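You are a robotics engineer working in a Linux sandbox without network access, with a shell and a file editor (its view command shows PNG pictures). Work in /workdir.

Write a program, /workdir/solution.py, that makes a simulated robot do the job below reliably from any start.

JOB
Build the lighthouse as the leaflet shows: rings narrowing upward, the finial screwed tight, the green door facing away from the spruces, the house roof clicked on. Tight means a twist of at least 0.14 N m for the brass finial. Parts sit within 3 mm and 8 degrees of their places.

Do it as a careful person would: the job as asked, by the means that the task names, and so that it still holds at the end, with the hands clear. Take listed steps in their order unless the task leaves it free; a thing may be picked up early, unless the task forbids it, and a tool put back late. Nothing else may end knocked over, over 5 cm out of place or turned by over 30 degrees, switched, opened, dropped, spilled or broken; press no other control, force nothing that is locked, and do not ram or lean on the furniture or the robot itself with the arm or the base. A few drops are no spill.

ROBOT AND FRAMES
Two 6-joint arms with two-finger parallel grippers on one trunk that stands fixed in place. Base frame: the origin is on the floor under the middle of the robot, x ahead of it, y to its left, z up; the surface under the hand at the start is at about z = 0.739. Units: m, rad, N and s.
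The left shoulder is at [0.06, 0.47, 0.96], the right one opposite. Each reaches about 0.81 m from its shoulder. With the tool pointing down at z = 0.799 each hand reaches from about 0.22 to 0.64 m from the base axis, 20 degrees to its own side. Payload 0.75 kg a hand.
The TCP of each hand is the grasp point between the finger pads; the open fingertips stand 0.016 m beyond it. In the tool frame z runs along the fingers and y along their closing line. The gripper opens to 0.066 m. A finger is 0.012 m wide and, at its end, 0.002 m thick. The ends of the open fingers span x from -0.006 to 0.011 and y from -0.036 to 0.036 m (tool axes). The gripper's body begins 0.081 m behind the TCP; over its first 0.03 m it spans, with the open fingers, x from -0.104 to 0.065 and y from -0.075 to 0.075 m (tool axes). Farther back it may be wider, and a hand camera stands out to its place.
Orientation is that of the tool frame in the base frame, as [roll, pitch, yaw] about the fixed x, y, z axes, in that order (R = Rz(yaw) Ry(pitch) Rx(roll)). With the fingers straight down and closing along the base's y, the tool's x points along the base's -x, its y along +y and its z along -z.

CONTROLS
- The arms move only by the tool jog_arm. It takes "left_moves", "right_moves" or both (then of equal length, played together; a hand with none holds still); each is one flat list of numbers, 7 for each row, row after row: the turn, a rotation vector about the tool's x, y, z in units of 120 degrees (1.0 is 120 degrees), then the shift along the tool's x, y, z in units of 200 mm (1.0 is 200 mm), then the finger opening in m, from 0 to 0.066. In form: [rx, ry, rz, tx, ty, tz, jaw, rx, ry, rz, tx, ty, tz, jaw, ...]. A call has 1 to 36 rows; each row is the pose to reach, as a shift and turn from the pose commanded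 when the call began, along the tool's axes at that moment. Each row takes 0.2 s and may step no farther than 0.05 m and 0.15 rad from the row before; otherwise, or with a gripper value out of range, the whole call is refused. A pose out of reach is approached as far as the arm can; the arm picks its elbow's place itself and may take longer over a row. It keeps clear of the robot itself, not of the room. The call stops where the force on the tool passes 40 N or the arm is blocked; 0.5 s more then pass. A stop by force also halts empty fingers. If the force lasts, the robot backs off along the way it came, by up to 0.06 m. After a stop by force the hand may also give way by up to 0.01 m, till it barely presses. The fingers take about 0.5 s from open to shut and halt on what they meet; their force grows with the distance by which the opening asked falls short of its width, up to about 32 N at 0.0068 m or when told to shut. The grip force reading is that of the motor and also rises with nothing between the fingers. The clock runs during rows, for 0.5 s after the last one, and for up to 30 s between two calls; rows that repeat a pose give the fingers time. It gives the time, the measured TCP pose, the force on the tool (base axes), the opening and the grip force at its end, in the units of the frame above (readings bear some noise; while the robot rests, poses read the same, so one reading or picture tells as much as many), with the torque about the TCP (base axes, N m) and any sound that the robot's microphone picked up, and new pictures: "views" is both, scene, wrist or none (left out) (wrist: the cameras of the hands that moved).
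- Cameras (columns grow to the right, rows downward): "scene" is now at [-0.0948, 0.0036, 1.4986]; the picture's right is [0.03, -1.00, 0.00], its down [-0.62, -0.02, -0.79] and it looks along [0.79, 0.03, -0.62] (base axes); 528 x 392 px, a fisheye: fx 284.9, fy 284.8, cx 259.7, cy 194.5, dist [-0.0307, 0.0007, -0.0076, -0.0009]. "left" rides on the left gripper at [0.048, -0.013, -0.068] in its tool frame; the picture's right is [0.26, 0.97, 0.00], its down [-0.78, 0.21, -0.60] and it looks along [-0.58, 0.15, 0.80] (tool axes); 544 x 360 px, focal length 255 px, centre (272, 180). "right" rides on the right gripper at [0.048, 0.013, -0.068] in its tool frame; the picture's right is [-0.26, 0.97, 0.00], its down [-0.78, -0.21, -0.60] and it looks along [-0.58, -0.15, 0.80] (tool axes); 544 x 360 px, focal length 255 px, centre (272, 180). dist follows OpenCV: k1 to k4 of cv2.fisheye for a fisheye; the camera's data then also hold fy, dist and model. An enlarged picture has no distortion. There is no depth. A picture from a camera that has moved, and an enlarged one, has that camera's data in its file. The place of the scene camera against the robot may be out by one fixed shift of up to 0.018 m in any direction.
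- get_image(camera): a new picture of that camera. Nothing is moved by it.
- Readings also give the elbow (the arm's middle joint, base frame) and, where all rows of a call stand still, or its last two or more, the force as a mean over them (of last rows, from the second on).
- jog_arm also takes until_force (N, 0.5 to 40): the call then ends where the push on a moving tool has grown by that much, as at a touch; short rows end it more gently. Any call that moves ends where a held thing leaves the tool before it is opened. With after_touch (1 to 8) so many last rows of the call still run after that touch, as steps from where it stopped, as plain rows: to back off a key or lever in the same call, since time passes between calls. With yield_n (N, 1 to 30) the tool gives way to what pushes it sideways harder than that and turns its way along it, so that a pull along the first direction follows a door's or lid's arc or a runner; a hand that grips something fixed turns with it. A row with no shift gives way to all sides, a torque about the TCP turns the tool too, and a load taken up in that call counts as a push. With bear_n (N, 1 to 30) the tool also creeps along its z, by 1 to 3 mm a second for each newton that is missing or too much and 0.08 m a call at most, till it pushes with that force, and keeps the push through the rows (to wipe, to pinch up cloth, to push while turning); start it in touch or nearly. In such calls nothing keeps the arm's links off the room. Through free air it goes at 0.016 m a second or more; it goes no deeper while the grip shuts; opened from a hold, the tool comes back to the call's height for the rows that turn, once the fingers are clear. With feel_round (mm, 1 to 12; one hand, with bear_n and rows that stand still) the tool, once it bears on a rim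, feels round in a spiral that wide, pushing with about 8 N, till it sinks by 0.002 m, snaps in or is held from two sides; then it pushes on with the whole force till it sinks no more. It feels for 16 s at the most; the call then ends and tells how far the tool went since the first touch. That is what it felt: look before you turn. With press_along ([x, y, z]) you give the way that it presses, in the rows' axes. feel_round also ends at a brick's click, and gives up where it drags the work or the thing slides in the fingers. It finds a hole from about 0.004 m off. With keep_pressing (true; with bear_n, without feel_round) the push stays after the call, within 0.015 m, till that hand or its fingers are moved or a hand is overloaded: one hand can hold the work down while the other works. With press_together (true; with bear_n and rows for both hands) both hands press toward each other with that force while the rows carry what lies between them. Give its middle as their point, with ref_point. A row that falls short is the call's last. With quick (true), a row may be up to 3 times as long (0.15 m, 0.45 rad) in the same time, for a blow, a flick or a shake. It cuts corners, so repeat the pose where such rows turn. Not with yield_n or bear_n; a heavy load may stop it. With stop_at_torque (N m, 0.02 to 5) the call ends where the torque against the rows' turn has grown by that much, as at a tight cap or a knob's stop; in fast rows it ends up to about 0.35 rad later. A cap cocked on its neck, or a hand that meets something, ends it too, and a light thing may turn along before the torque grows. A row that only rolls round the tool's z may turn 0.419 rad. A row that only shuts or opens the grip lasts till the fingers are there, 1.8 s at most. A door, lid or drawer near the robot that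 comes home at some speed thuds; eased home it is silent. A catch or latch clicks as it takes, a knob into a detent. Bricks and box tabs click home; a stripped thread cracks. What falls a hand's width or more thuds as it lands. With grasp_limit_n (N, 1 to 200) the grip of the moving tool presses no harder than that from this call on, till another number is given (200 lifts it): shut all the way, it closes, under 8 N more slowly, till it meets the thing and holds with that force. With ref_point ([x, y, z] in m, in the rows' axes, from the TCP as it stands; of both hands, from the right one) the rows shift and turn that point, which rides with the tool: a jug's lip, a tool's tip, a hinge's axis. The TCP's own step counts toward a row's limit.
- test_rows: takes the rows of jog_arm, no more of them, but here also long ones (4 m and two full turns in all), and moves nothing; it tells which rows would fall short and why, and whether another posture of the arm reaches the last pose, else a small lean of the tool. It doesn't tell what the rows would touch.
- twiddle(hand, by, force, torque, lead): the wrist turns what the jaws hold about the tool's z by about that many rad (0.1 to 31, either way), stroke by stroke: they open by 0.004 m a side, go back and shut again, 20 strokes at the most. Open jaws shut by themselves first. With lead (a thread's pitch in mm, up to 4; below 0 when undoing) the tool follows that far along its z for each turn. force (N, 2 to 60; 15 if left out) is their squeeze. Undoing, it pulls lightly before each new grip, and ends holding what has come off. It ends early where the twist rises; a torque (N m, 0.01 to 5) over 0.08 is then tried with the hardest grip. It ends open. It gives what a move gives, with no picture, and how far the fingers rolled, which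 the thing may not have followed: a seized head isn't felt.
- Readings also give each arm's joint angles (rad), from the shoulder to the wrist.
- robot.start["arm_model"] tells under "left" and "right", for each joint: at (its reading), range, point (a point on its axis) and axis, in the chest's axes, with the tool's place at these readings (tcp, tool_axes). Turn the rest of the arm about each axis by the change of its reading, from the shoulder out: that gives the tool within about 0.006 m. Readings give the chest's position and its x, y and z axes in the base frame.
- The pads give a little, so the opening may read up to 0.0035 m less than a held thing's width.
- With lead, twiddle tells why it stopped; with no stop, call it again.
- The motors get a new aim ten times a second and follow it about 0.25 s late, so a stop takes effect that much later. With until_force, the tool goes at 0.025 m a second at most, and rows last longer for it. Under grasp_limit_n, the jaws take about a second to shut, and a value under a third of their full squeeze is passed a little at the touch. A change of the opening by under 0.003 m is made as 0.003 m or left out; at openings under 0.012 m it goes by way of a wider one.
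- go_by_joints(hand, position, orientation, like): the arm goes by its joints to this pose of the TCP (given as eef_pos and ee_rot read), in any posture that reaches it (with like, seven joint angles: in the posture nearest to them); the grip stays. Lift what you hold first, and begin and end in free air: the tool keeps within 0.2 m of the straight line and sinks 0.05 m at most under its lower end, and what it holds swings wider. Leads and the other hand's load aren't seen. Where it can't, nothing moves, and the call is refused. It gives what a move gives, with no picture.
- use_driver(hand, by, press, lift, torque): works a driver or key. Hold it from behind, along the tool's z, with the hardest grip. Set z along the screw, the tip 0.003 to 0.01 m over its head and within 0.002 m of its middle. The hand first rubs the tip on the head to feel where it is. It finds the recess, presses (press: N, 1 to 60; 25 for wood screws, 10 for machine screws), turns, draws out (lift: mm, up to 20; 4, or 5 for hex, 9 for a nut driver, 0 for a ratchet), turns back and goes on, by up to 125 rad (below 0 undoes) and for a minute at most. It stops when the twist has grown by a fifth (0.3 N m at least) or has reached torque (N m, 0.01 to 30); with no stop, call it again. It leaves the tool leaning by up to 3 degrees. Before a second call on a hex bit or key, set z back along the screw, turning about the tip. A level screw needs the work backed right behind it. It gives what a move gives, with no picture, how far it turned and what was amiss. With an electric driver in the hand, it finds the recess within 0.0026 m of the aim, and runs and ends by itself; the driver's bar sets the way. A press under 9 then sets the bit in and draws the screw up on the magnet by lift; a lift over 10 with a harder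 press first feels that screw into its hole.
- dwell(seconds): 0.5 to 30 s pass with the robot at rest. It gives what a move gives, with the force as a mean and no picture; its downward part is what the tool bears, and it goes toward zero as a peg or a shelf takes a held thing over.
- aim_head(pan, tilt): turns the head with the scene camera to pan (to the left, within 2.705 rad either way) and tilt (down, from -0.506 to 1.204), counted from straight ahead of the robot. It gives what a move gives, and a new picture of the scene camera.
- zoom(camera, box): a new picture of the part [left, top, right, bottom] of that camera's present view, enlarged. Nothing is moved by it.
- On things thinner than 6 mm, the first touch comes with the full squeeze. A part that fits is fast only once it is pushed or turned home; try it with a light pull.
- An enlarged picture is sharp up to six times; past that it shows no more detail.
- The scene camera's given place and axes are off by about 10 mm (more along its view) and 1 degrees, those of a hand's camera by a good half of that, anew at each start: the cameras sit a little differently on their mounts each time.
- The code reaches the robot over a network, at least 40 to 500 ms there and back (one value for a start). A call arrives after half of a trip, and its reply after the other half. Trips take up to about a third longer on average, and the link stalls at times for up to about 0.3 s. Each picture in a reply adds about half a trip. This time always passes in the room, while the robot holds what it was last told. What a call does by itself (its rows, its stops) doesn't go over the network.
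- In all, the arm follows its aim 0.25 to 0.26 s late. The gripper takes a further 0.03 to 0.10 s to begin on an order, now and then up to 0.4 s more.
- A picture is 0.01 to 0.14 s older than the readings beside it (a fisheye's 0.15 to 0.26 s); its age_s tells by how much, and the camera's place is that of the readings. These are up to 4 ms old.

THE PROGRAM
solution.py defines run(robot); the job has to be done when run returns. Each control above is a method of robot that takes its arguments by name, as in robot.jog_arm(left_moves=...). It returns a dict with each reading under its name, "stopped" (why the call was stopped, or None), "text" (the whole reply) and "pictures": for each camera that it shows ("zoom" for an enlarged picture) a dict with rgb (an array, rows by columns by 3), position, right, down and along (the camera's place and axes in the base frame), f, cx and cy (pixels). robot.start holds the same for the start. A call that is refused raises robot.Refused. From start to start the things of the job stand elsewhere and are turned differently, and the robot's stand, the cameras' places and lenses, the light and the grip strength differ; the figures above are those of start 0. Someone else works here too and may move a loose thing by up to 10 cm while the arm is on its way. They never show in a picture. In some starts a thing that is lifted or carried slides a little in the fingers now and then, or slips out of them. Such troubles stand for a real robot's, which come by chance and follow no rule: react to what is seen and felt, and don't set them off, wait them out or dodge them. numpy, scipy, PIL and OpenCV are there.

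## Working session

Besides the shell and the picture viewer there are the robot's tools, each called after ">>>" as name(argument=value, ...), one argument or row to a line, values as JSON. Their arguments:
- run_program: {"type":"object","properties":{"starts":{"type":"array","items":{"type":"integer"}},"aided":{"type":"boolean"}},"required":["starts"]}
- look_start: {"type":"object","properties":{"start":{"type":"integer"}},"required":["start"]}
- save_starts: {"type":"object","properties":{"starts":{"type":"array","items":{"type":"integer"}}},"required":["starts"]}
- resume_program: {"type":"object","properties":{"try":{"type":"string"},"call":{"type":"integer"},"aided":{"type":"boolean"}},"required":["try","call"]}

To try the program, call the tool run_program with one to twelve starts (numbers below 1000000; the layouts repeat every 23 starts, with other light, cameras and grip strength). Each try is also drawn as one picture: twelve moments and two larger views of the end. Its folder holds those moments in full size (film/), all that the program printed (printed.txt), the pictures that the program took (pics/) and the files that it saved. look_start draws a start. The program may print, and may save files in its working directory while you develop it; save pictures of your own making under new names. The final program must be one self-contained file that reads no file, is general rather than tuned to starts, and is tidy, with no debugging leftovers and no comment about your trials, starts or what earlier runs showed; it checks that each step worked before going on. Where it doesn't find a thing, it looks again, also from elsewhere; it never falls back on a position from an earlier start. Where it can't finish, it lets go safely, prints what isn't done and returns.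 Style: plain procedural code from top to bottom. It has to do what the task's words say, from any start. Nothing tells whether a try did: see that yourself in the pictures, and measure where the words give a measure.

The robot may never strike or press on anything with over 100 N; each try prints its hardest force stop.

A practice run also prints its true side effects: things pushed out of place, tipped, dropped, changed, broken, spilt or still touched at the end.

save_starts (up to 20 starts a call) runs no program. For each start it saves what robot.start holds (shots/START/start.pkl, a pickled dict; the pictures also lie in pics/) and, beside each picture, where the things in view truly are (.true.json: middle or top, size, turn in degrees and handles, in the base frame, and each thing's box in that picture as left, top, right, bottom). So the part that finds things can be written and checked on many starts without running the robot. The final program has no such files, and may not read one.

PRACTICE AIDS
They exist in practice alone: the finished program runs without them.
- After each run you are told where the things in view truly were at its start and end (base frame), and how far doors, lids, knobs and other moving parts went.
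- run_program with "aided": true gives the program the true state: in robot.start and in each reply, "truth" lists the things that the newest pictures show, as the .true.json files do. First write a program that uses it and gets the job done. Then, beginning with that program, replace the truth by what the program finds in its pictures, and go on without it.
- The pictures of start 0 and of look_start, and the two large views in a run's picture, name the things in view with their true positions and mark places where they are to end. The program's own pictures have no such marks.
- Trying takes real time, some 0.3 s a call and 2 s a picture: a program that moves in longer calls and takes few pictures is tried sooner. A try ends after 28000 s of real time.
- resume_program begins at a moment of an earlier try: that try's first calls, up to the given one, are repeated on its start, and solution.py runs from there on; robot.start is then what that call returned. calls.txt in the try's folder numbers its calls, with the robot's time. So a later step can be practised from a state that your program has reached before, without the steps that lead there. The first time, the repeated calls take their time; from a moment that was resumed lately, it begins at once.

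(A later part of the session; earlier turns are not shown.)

```bash
cd /workdir && ls -la . src exp && wc -l src/*.py
```

```text
.:
total 256
drwxr-xr-x 10 agent agent   4096 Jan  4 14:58 .
drwxr-xr-x 22 root  root    4096 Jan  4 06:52 ..
-rw-r--r--  1 agent agent   1308 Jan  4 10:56 cp.py
-rw-r--r--  1 agent agent   3197 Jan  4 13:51 ct.py
drwxr-xr-x 27 agent agent   4096 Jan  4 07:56 data
-rw-r--r--  1 agent agent   4073 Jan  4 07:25 dev.py
-rw-r--r--  1 agent agent    552 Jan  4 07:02 dl.py
-rw-r--r--  1 agent agent    577 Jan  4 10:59 ed.py
drwxr-xr-x  2 agent agent   4096 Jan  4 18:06 exp
-rw-r--r--  1 agent agent    425 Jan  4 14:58 fin.py
-rw-r--r--  1 agent agent   1585 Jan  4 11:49 hp.py
-rw-r--r--  1 agent agent    506 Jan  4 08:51 ims.py
-rwxr-xr-x  1 agent agent    242 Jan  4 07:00 keep.sh
-rw-r--r--  1 agent agent    548 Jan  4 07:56 lg.py
-rw-r--r--  1 agent agent    564 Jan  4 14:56 mims.py
-rwxr-xr-x  1 agent agent    242 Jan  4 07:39 mk.sh
-rw-r--r--  1 agent agent    685 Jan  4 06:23 mont.py
-rw-r--r--  1 agent agent   4391 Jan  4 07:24 par.json
-rwxr-xr-x  1 agent agent    183 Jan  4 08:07 par.sh
drwxr-xr-x  2 agent agent   4096 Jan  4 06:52 pics
-rw-r--r--  1 agent agent    906 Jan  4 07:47 pics.py
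-rw-r--r--  1 agent agent    704 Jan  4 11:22 rp.py
drwxr-xr-x 62 agent agent   4096 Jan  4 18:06 runs
-rw-r--r--  1 agent agent   6370 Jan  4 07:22 shapes_dev.py
drwxr-xr-x 14 agent agent   4096 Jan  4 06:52 shots
-rw-r--r--  1 agent agent 113081 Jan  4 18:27 solution.py
drwxr-xr-x  2 agent agent   4096 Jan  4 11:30 src
-rw-r--r--  1 agent agent    789 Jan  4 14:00 st.py
drwxr-xr-x  3 agent agent   4096 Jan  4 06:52 start0
-rw-r--r--  1 agent agent    810 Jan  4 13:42 tl.py
drwxr-xr-x  8 agent agent   4096 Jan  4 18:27 tmp
-rwxr-xr-x  1 agent agent    217 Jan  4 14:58 tt.sh

exp:
total 104
drwxr-xr-x  2 agent agent  4096 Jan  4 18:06 .
drwxr-xr-x 10 agent agent  4096 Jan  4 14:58 ..
-rw-r--r--  1 agent agent  5263 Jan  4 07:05 base.py
-rw-r--r--  1 agent agent   663 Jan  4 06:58 e1.py
-rw-r--r--  1 agent agent  1435 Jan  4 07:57 e10.py
-rw-r--r--  1 agent agent   563 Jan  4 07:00 e2.py
-rw-r--r--  1 agent agent  1474 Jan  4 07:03 e3.py
-rw-r--r--  1 agent agent  1829 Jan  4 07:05 e4.py
-rw-r--r--  1 agent agent  2447 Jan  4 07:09 e5.py
-rw-r--r--  1 agent agent   420 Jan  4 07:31 e6.py
-rw-r--r--  1 agent agent  1057 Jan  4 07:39 e7.py
-rw-r--r--  1 agent agent  1342 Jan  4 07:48 e8.py
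-rw-r--r--  1 agent agent  1058 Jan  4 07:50 e9.py
-rw-r--r--  1 agent agent   256 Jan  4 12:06 fin1.py
-rw-r--r--  1 agent agent  1067 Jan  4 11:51 fin2.py
-rw-r--r--  1 agent agent   874 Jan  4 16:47 fin3.py
-rw-r--r--  1 agent agent  1149 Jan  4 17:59 fin4.py
-rw-r--r--  1 agent agent   417 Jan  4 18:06 fin5.py
-rw-r--r--  1 agent agent    25 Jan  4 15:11 full.py
-rw-r--r--  1 agent agent 10725 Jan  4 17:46 head.py
-rw-r--r--  1 agent agent   150 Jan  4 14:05 nofin.py
-rw-r--r--  1 agent agent  4461 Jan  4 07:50 proto.py

src:
total 144
drwxr-xr-x  2 agent agent  4096 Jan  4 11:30 .
drwxr-xr-x 10 agent agent  4096 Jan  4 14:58 ..
-rw-r--r--  1 agent agent  2041 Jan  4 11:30 10_geometry.py
-rw-r--r--  1 agent agent  4170 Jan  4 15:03 20_mesh.py
-rw-r--r--  1 agent agent  9380 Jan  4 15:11 22_kit.py
-rw-r--r--  1 agent agent  2435 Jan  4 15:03 25_colour.py
-rw-r--r--  1 agent agent 10325 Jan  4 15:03 30_fit.py
-rw-r--r--  1 agent agent  2980 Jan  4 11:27 40_arm.py
-rw-r--r--  1 agent agent  5136 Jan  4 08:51 42_room.py
-rw-r--r--  1 agent agent  6393 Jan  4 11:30 45_motion.py
-rw-r--r--  1 agent agent  9296 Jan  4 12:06 50_survey.py
-rw-r--r--  1 agent agent 11365 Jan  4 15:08 52_parts.py
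-rw-r--r--  1 agent agent  6256 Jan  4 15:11 55_calibrate.py
-rw-r--r--  1 agent agent  8672 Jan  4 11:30 60_plan.py
-rw-r--r--  1 agent agent 12701 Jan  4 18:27 70_handle.py
-rw-r--r--  1 agent agent  3999 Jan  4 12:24 75_screw.py
-rw-r--r--  1 agent agent  4470 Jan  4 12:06 80_tow.py
-rw-r--r--  1 agent agent  2712 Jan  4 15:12 89_world.py
    78 src/10_geometry.py
    95 src/20_mesh.py
   164 src/22_kit.py
    48 src/25_colour.py
   188 src/30_fit.py
    71 src/40_arm.py
   102 src/42_room.py
   136 src/45_motion.py
   197 src/50_survey.py
   198 src/52_parts.py
   126 src/55_calibrate.py
   161 src/60_plan.py
   273 src/70_handle.py
    94 src/75_screw.py
    85 src/80_tow.py
    75 src/89_world.py
  2091 total
```

```bash
cd /workdir && cat src/70_handle.py
```

```text
# ---------------------------------------------------------------- taking parts and putting them down


def locate(w, part):
    """Looks for a part that is not where it was, from the head and then from the hands."""
    watch_ledge(w)
    pic = scene_picture(w)
    review(w, pic)
    find_parts(w, pic, part)
    for arm in w.arms.values():
        for x, y in ((0.62, 0.08), (0.68, 0.25), (0.65, 0.45), (0.4, 0.45), (0.4, 0.15)):
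            if part.T is None:
                options = view_poses(w, obstacles(w), arm, np.array([x, y * SIDE[arm.hand], w.table]), 0.27, 0.03)
                for q in sorted(options, key=lambda q: (links(arm.hand, q)[0] @ arm.mount)[2, 2])[:1]:
                    travel(w, arm, q)
                    find_parts(w, hand_picture(w, arm), part)
        park(w, arm)
    if part.T is None:
        raise Mishap('it is nowhere to be seen')


def inspect(w, arm, part):
    """Corrects the pose of a part by a picture from the hand; if that fails again where the head clearly sees it, the head is trusted."""
    found = refine(w, part, [*part.seen, hand_picture(w, arm)], part.T)
    if found.support > 0.5 or found.sights[-1]['support'] > 0.3 and sits(part, found.T, part.T, 4 * MM, 10 * DEG):
        part.T = found.T
    elif not misses(part, part.T):
        part.missed.append(part.T)
        part.T = None
        raise Mishap('it is not where it was')


def opening(w, room, hand, T, least):
    """How far to open the fingers with the tool at T: wider than the least, as far as there is room."""
    q = joints_for(hand, way_in(T, 0)[:4])
    gaps = np.minimum(least + np.array([16, 12, 8, 4, 0]) * MM, WIDE)
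    return max(gaps, key=lambda gap: min(clearance(w, room, hand, q, gap).min(), (gap - least) / 2 + 4 * MM))


def take(w, part):
    """Picks a part up in the way that suits its next station; returns the arm and that station."""
    for looks in range(3):
        chain = plan(w, part)[1]
        if not chain:
            part.missed.append(part.T)
            part.T = None
            raise Mishap('no grasp leads to its place')
        choice, start, stop = chain[0]
        hand, k, T = leg_of(part, start, choice)
        arm, before = w.arms[hand], joints_for(hand, shifted(T, -0.05 * T[:3, 2]))
        looked = looks == 2 or looks and np.abs(before - arm.q).max() < 0.3
        park(w, w.arms[HANDS[hand == 'left']])
        arm.jaw = opening(w, obstacles(w, part), hand, T, part.openings[k]) if looked else WIDE
        travel(w, arm, before)
        if looked:
            break
        inspect(w, arm, part)
    reach_in(w, arm, T)
    part.T, part.seen, arm.release = None, [], part.openings[k]
    grip(w, arm, 0.0)
    if abs(arm.gap + 1.5 * MM - part.widths[k]) > 5 * MM:
        raise Mishap('the grasp missed')
    hold(arm, part, inv(part.grasps[k]))
    onward(w, arm, [0.015 * Z], 0.003)
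    onward(w, arm, [(start.rise - 0.015) * Z], 0.008)
    return arm, stop


def reach_in(w, arm, T):
    """Moves the open fingers, ever more slowly, along their length to T."""
    for back, step in ((0.025, 0.008), (0.012, 0.005), (0.005, 0.003), (0, 0.003), (0, 0.003), (0, 0.003)):
        if norm((arm.tcp - T)[:3, 3]) > 2 * MM:
            move(w, arm, shifted(T, -back * T[:3, 2]), step)


def hold(arm, part, H):
    arm.held, arm.load = H, np.pad(apply(H, part.shell[::8]), ((0, 0), (0, 1)))


def let_go(w, arm, least):
    """Opens the fingers and draws them back."""
    relax(w, arm)
    arm.held, arm.load = None, NO_LOAD
    grip(w, arm, opening(w, obstacles(w), arm.hand, arm.tcp, least))
    move(w, arm, shifted(arm.tcp, -0.05 * arm.tcp[:3, 2]), 0.005)


def look_in_hand(w, arm, part, pic):
    """Corrects how the hand holds a part, which may have slid or swung between the fingers."""
    def tried(H):
        sight = dict(pic=pic, mesh=part.mesh, others=others, place=lambda x: C @ pose(turn(x[3:]), x[:3]) @ H)
        x = fit([sight], PRIOR[0], (20, 12, 8, 5, 3))[0]
        score = (sight['hit'] - 0.3).sum() * sight['line']['spacing']
        return SimpleNamespace(score=score, support=sight['support'], H=arm.mount @ sight['place'](x), sights=[sight])

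    C, others = inv(arm.mount), screens(w, pic, part, arm.tcp @ arm.held)
    found = tried(arm.held)
    if found.support < 0.75:
        swung = best_of(tried(arm.mount @ slide(pic, part.mesh, C @ pose(about(1, swing)) @ arm.held, 8 * MM, 8 * MM, others, 8)[1])
                        for swing in np.linspace(-0.75, 0.75, 7))
        found = swung if swung.score > 1.15 * found.score + 10 and swung.support > min(PRIOR[1], found.support + 0.3) else found
    if found.support > 0.3:
        R = shortest_turn(arm.held[:3, 2], found.H[:3, 2]) @ arm.held[:3, :3] if part.round else found.H[:3, :3]
        hold(arm, part, pose(R, found.H[:3, 3]))
    return found


def look_at_seat(w, arm, part, pic, seat):
    """The small shift and turn by which the place of seat seems to differ, to this hand in this posture, from where it is known to be."""
    def seeming(x):
        return nudged(pose(p=arm.tcp[:3, 3]), x) @ pose(p=-arm.tcp[:3, 3])

    C = inv(pic['camera'])
    marks = [(MAST, w.ledge)] * seat.on_rod + [(base.mesh, base.T) for base in [seat.base] if base and base.done]
    things = [(part.mesh, arm.tcp @ arm.held), *((other.mesh, other.T) for other in w.parts if other.done)]
    sights = [dict(pic=pic, mesh=mesh, others=[*pic['screens'], *((other, C @ U) for other, U in things if other is not mesh)],
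                   place=lambda x, T=T, k=k: C @ seeming(x) @ level_nudge(T, x[3 + 3 * k:] * (k > 0)))
              for k, (mesh, T) in enumerate([*marks, (LEDGE, w.ledge)])]
    x = fit(sights, [0.4 * MM] * 3 + [0.002] * 3 + [0.25 * MM, 0.25 * MM, 0.002] * len(marks), (14, 8, 5, 3))[0]
    if np.concatenate([[1] * 10, *(s['hit'] for s in sights)]).mean() < 0.3:
        raise Mishap('the ledge is not where it was')
    return SimpleNamespace(change=seeming(x), sights=sights)


def find_stop(w, arm, part, stop):
    """The station, as planned if it can be, and the turn there that suit the way in which the part is really held."""
    def stations():
        if stop:
            yield station(w, held, stop.T, stop.rise, seat=stop.seat)
            yield from goals_for(w, held)
        for held.faces in (part.faces, [arm.held[2, :3], -(arm.tcp @ arm.held)[2, :3]]):
            yield from sorted(rests_for(w, held), key=lambda rest: rest.costs[choice].min() + 9 * bool(rest.seat))

    held = SimpleNamespace(**{**vars(part), 'grasps': inv(arm.held)[None], 'openings': [arm.release]})
    room, choice = obstacles(w), HANDS.index(arm.hand)
    for option in stations():
        check(w, room, held, option, choice)
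        if np.isfinite(option.costs[choice].min()):
            return option, part.turns[option.costs[choice].argmin()]
    raise Mishap('it cannot be put down as it is held')


def give_of(arm):
    """How far (m) the tool gives way to each newton from below."""
    return jacobian(arm.hand, arm.q)[:, 2] ** 2 @ GIVE


def lower(w, arm, floor, push, stride=2.0):
    """Lowers the tool, by about stride newtons at a time, until it is at the level floor or pushes that hard."""
    for _ in range(20):
        held_back = arm.tcp[2, 3] - links(arm.hand, arm.aim)[0][2, 3] - 1.5 * MM
        if arm.tcp[2, 3] < floor or max(arm.force[2] - arm.friction, 0.6 * held_back / give_of(arm)) > push or w.clicked:
            break
        onward(w, arm, [-np.clip(stride * give_of(arm), 1.5 * MM, 2 * stride * MM) * Z])
    return arm.tcp[2, 3] < floor


def approach(w, arm, T, heights):
    """Comes down to just above T with all joints running one way, and notes the force that friction alone shows."""
    for height in heights:
        move(w, arm, shifted(T, height * MM * Z), 0.003)
    arm.friction = min(arm.force[2], 1.5 + 3 * MM / give_of(arm))


def enter(w, arm, part, T, tries):
    """Seeks the socket whose rim the held part would touch with the tool at T; tells whether the part has sunk in.

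    Each try comes down a little farther in or out and, if it meets the rim, sweeps from side to side.
    """
    outward, sideways = about(2, arm.q[0]).T[:2] * MM
    floor = T[2, 3] - max(3.2 * MM, (part.socket - 6.5 * MM) * (not part.on_rod))
    for k, offset in enumerate(tries):
        approach(w, arm, shifted(T, offset * outward + np.sin(2 * k) * sideways), (6, 2.5) if k else (12, 6, 2.5))
        if not lower(w, arm, floor + (k == 0) * 1.5 * MM, 1.5):
            onward(w, arm, np.outer([6, -12, 9, -3], sideways), 1.5 * MM)
        if lower(w, arm, floor, 3) or part.name == 'finial' and is_caught(w, arm):
            return True
        move(w, arm, shifted(T, 0.012 * Z))
    return False


def is_caught(w, arm):
    """Whether the held part, with the push taken off, stays put when the hand tugs it to either side."""
    sideways, places = about(2, arm.q[0])[:, 1], []
    relax(w, arm)
    for shift in (5, -10, 5):
        onward(w, arm, [shift * MM * sideways], 0.003)
        places.append(arm.tcp[:3, 3] @ sideways)
    return np.ptp(places) < 4 * MM


def put(w, arm, part, stop):
    """Brings the held part to a station, or to any rest, and sets it down or into its socket."""
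    w.clicked = False
    stop, spin = find_stop(w, arm, part, stop)
    travel(w, arm, withdrawn(arm.hand, joints_for(arm.hand, shifted(stop.T @ spin @ inv(arm.held), stop.rise * Z)), 0.04, 0.03))
    for tries in ((0, 0.8, -0.8), (0, 1.5, -1.5, 0.5), (-0.5, 2.3, -2.3, 1, -1, 3.2, -3.2), (0, 1, -1)):
        pic = hand_picture(w, arm)
        look_in_hand(w, arm, part, pic)
        if stop.seat:
            look_at_seat(w, arm, part, pic, stop.seat)
        stop, spin = find_stop(w, arm, part, stop)
        travel(w, arm, joints_for(arm.hand, shifted(stop.T @ spin @ inv(arm.held), stop.rise * Z)))
        if insert(w, arm, part, stop, spin, tries) if stop.seat else set_down(w, arm, stop.T @ spin @ inv(arm.held)):
            break
        onward(w, arm, [(stop.T[2, 3] + stop.rise - (arm.tcp @ arm.held)[2, 3]) * Z], 0.004)
    else:
        raise Mishap('it does not go in')
    let_go(w, arm, arm.release)
    part.T = (goal_of(w, stop.seat) if stop.seat else stop.T) @ spin
    return stop


def set_down(w, arm, T):
    approach(w, arm, T, (12, 4))
    lower(w, arm, T[2, 3] - MM, 1.5)
    return True


def insert(w, arm, part, stop, spin, tries):
    """Puts the held part into its socket or on the rod; tells whether it is in."""
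    pic = hand_picture(w, arm)
    look_in_hand(w, arm, part, pic)
    goal = look_at_seat(w, arm, part, pic, stop.seat).change @ goal_of(w, stop.seat) @ spin
    home, rim = (goal @ pose(p=height * Z) @ inv(arm.held) for height in (0, part.socket))
    if not enter(w, arm, part, rim, tries):
        return False
    if part.name == 'finial':
        lower(w, arm, rim[2, 3] - 7 * MM, 2)
        return True
    if part.on_rod:
        if not lower(w, arm, rim[2, 3] - 8 * MM, 5):
            return False
        grip(w, arm, 0.0, 8)
        way = goal[:3, 2] * ((home + stop.T - goal_of(w, part) - links(arm.hand, arm.aim)[0])[2, 3] + 2 * MM)
        onward(w, arm, [way], 0.006)
        return True
    if part.name == 'roof':
        lower(w, arm, home[2, 3] - 7 * MM, 29, 4)
        part.fast = w.clicked
        return part.fast
    lower(w, arm, home[2, 3] - 4 * MM, 5, 4)
    look_in_hand(w, arm, part, hand_picture(w, arm))
    return sits(part, arm.tcp @ arm.held, goal, 7 * MM, 12 * DEG)


def sits(part, T, goal, within, askew):
    """Whether a part at T is at goal, within a distance and an angle."""
    off = inv(goal) @ T
    angle = angle_between(off[:3, 2], Z) if part.round else min(norm(turn_vector(off @ spin)) for spin in part.turns)
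    return norm(apply(off, part.middle) - part.middle) < within and angle < askew


def is_home(w, part, T):
    """Whether a part that is seen at T is in its place; those in shallow pockets are judged more strictly."""
    return part.fast and sits(part, T, goal_of(w, part), *((3 * MM, 4 * DEG) if part.boxy else (4.5 * MM, 10 * DEG)))


def confirm(w, arm, part):
    """Checks with two cameras that a part sits in its place."""
    close = hand_picture(w, arm)
    park(w, arm)
    watch_ledge(w)
    pics = [close, scene_picture(w, apply(part.T, part.middle))]
    expected, *rivals = (fit_part(w, part, pics, T, 0.06, 5 * MM, aside=0.2 * MM + 0.003 * part.seat[2])
                         for T in [part.T, *lookalikes(part, part.T)])
    found = likeliest(expected, rivals)
    shown = max(s['support'] for s in found.sights) > 0.55
    part.done = shown and is_home(w, part, found.T)
    part.T = found.T if part.done or shown and found is not expected else None
    return found
```

```bash
cd /workdir && cat src/75_screw.py src/89_world.py; cat mk.sh; cat exp/full.py
```

```text
# ---------------------------------------------------------------- screwing the finial tight

TIGHT = 0.24  # N m, as the wrist reads it together with its own friction


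def stroke_for(w, part):
    """The arm, the tool's first pose and the angle of the best stroke round the finial's place: long, with the fingers leaning little."""
    room, best = obstacles(w, part), (0,)
    for arm, lean in itertools.product(w.arms.values(), np.arange(0, 61, 7.5) * DEG):
        T = tool(goal_of(w, part)[:3, 3] + 7 * MM * Z, np.arange(0, 360, 15) * DEG, lean) @ pose(p=np.array([-3.5, 0, -13]) * MM)
        q = joints_for(arm.hand, shifted(T, 0.008 * Z))
        good = (leeway(q) > 0.1) & (clearance(w, room, arm.hand, q, 0.036) > 4 * MM)
        linked = good & np.roll(good, 1) & (np.abs(q - np.roll(q, 1, 0)).max(1) < 0.9)
        steps = np.cumprod([np.roll(linked, k) for k in range(20)], 0).sum(0)
        worth = steps.max() * np.exp(-lean) * (1 + 0.01 * q[0, 2])
        if worth > best[0]:
            best = worth, arm, T[steps.argmax()], steps.max() * 15 * DEG
    if best[0] == 0:
        raise Mishap('no hand can turn it')
    return best[1:]


def swing(w, arm, axis, angle, sink, step, **options):
    """Turns the tool clockwise about the upright line through a point while it sinks."""
    share = np.linspace(0, 1, 25)
    poses = pose(about(2, -angle * share), axis - np.outer(share ** 0.5, sink * Z)) @ shifted(links(arm.hand, arm.aim)[0], -axis)
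    drive(w, arm, joints_for(arm.hand, poses), step, **options)


def straddle(w, arm, part, T):
    """Brings the open fingers round the finial as the hand sees it; T, their pose with the finial in its place, is returned corrected."""
    found = fit_part(w, part, [hand_picture(w, arm)], part.T, 1e-4, 4 * MM, (20, 12, 8, 5, 3))
    if found.support < 0.4:
        part.T = None
        raise Mishap('it is not on the stud')
    part.T = found.T
    T = shifted(T, (part.T - goal_of(w, part))[:3, 3])
    for _ in range(4):
        if norm((arm.tcp - T)[:3, 3] * [1, 1, 0.6]) > 1.2 * MM:
            move(w, arm, T)
    return T


def end_stroke(w, arm, part, T):
    """Lets go of the finial and turns the tool back to the heading of T."""
    change = T @ inv(arm.tcp)
    relax(w, arm)
    grip(w, arm, arm.release)
    swing(w, arm, part.T[:3, 3], 0.3 - (np.arctan2(change[1, 0], change[0, 0]) + 0.3) % (2 * np.pi), 0, 0.045)


def run_down(w, arm, part, T, angle):
    """One stroke with a grip that slips before the thread is harmed; tells whether the finial has met its seat."""
    T, seated = straddle(w, arm, part, T), False
    grip(w, arm, 0.0, 20)
    arm.aim = arm.q
    try:
        swing(w, arm, part.T[:3, 3], angle, MM, 0.04, stop_at_torque=0.07)
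    except Mishap as stop:
        seated = 'torque' in str(stop)
        if not seated:
            raise
    end_stroke(w, arm, part, T)
    return seated


def nip_up(w, arm, part, T, angle):
    """Turns the seated finial on in small steps with the full grip; tells whether it has taken the twist that makes it tight."""
    T, tight = straddle(w, arm, part, T), False
    grip(w, arm, 0.0)
    arm.aim = arm.q
    for _ in range(min(int(angle / (5 * DEG)), 12)):
        if not tight:
            swing(w, arm, part.T[:3, 3], 5 * DEG, 0.15 * MM, 0.009)
            tight = arm.torque @ arm.tcp[:3, 2] / arm.tcp[2, 2] > TIGHT
    end_stroke(w, arm, part, T)
    return tight


def tighten(w, part):
    """Screws the finial down, stroke by stroke; returns the arm."""
    arm, T, angle = stroke_for(w, part)
    park(w, w.arms[HANDS[arm.hand == 'left']])
    arm.jaw = arm.release = 0.036
    travel(w, arm, np.clip(joints_for(arm.hand, shifted(T, 0.008 * Z - 0.025 * T[:3, 2])), LOWEST, HIGHEST))
    part.fast = False
    for _ in range(int(12 * 2 * np.pi / angle)):
        if not part.fast:
            part.fast = run_down(w, arm, part, T, angle) and nip_up(w, arm, part, T, angle)
    let_go(w, arm, arm.release)
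    part.T = goal_of(w, part)
    return arm


# ---------------------------------------------------------------- the job


def new_world(robot):
    w = SimpleNamespace(robot=robot, arms={hand: new_arm(hand, robot.start) for hand in HANDS}, table=0.739, furniture=None, parts=[],
                        clicked=False, lens=robot.start['pictures']['scene'])
    note(w, robot.start)
    return w


def recover(w, part):
    """Gently sets down or lets go of what a hand still holds, and takes both arms out of the way."""
    part.fast |= w.clicked and part.name == 'roof'
    for arm in w.arms.values():
        arm.pace = PACE / 3
        for attempt in range(4):
            try:
                note(w, w.robot.dwell(seconds=0.5))
                if arm.held is not None and arm.gap > 4 * MM and attempt < 2 and not is_threaded(w, part, arm.tcp @ arm.held):
                    put(w, arm, part, None)
                elif arm.jaw == 0:
                    let_go(w, arm, arm.release)
                park(w, arm)
                break
            except (Mishap, w.robot.Refused) as trouble:
                print(f'{arm.hand} arm: {trouble}')
        arm.pace = PACE
    watch_ledge(w)


def mount(w, part):
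    """Works at a part until it sits in its place."""
    for _ in range(9):
        try:
            fetch_ledge(w)
            if part.T is None:
                locate(w, part)
            if part.seen and is_home(w, part, part.T):
                part.done = True
            elif part.name == 'finial' and sits(part, part.T, goal_of(w, part), 0.015, 15 * DEG):
                confirm(w, tighten(w, part), part)
            else:
                arm, stop = take(w, part)
                if put(w, arm, part, stop).seat is part and part.name != 'finial':
                    confirm(w, arm, part)
        except (Mishap, w.robot.Refused) as trouble:
            print(f'{part.name}: {trouble}')
            recover(w, part)
        if part.done:
            break


def build(w):
    """Mounts the parts that are not yet in place, in their order, and then looks the model over."""
    for part in w.parts:
        if not part.done and (part.base is None or part.base.done):
            mount(w, part)
    watch_ledge(w)
    review(w, scene_picture(w))


def run(robot):
    w = new_world(robot)
    for _ in range(3):
        try:
            if not w.parts:
                get_bearings(w)
            if not all(part.done for part in w.parts):
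                build(w)
        except (Mishap, robot.Refused) as trouble:
            print(trouble)
    left = [part.name for part in w.parts if not part.done] if w.parts else ['all parts']
    print('Not in place or not fast: ' + ', '.join(left) if left else 'The lighthouse is built.')


#!/bin/bash
# mk.sh [exp] : build solution.py from src (+ exp/head.py + exp/NAME.py)
cd /workdir; cat src/*.py > solution.py
[ -n "$1" ] && cat exp/head.py $(for e in "$@"; do echo exp/$e.py; done) >> solution.py
python3 -c "import solution"
CAP[:] = [2200, 5000, 2]
```

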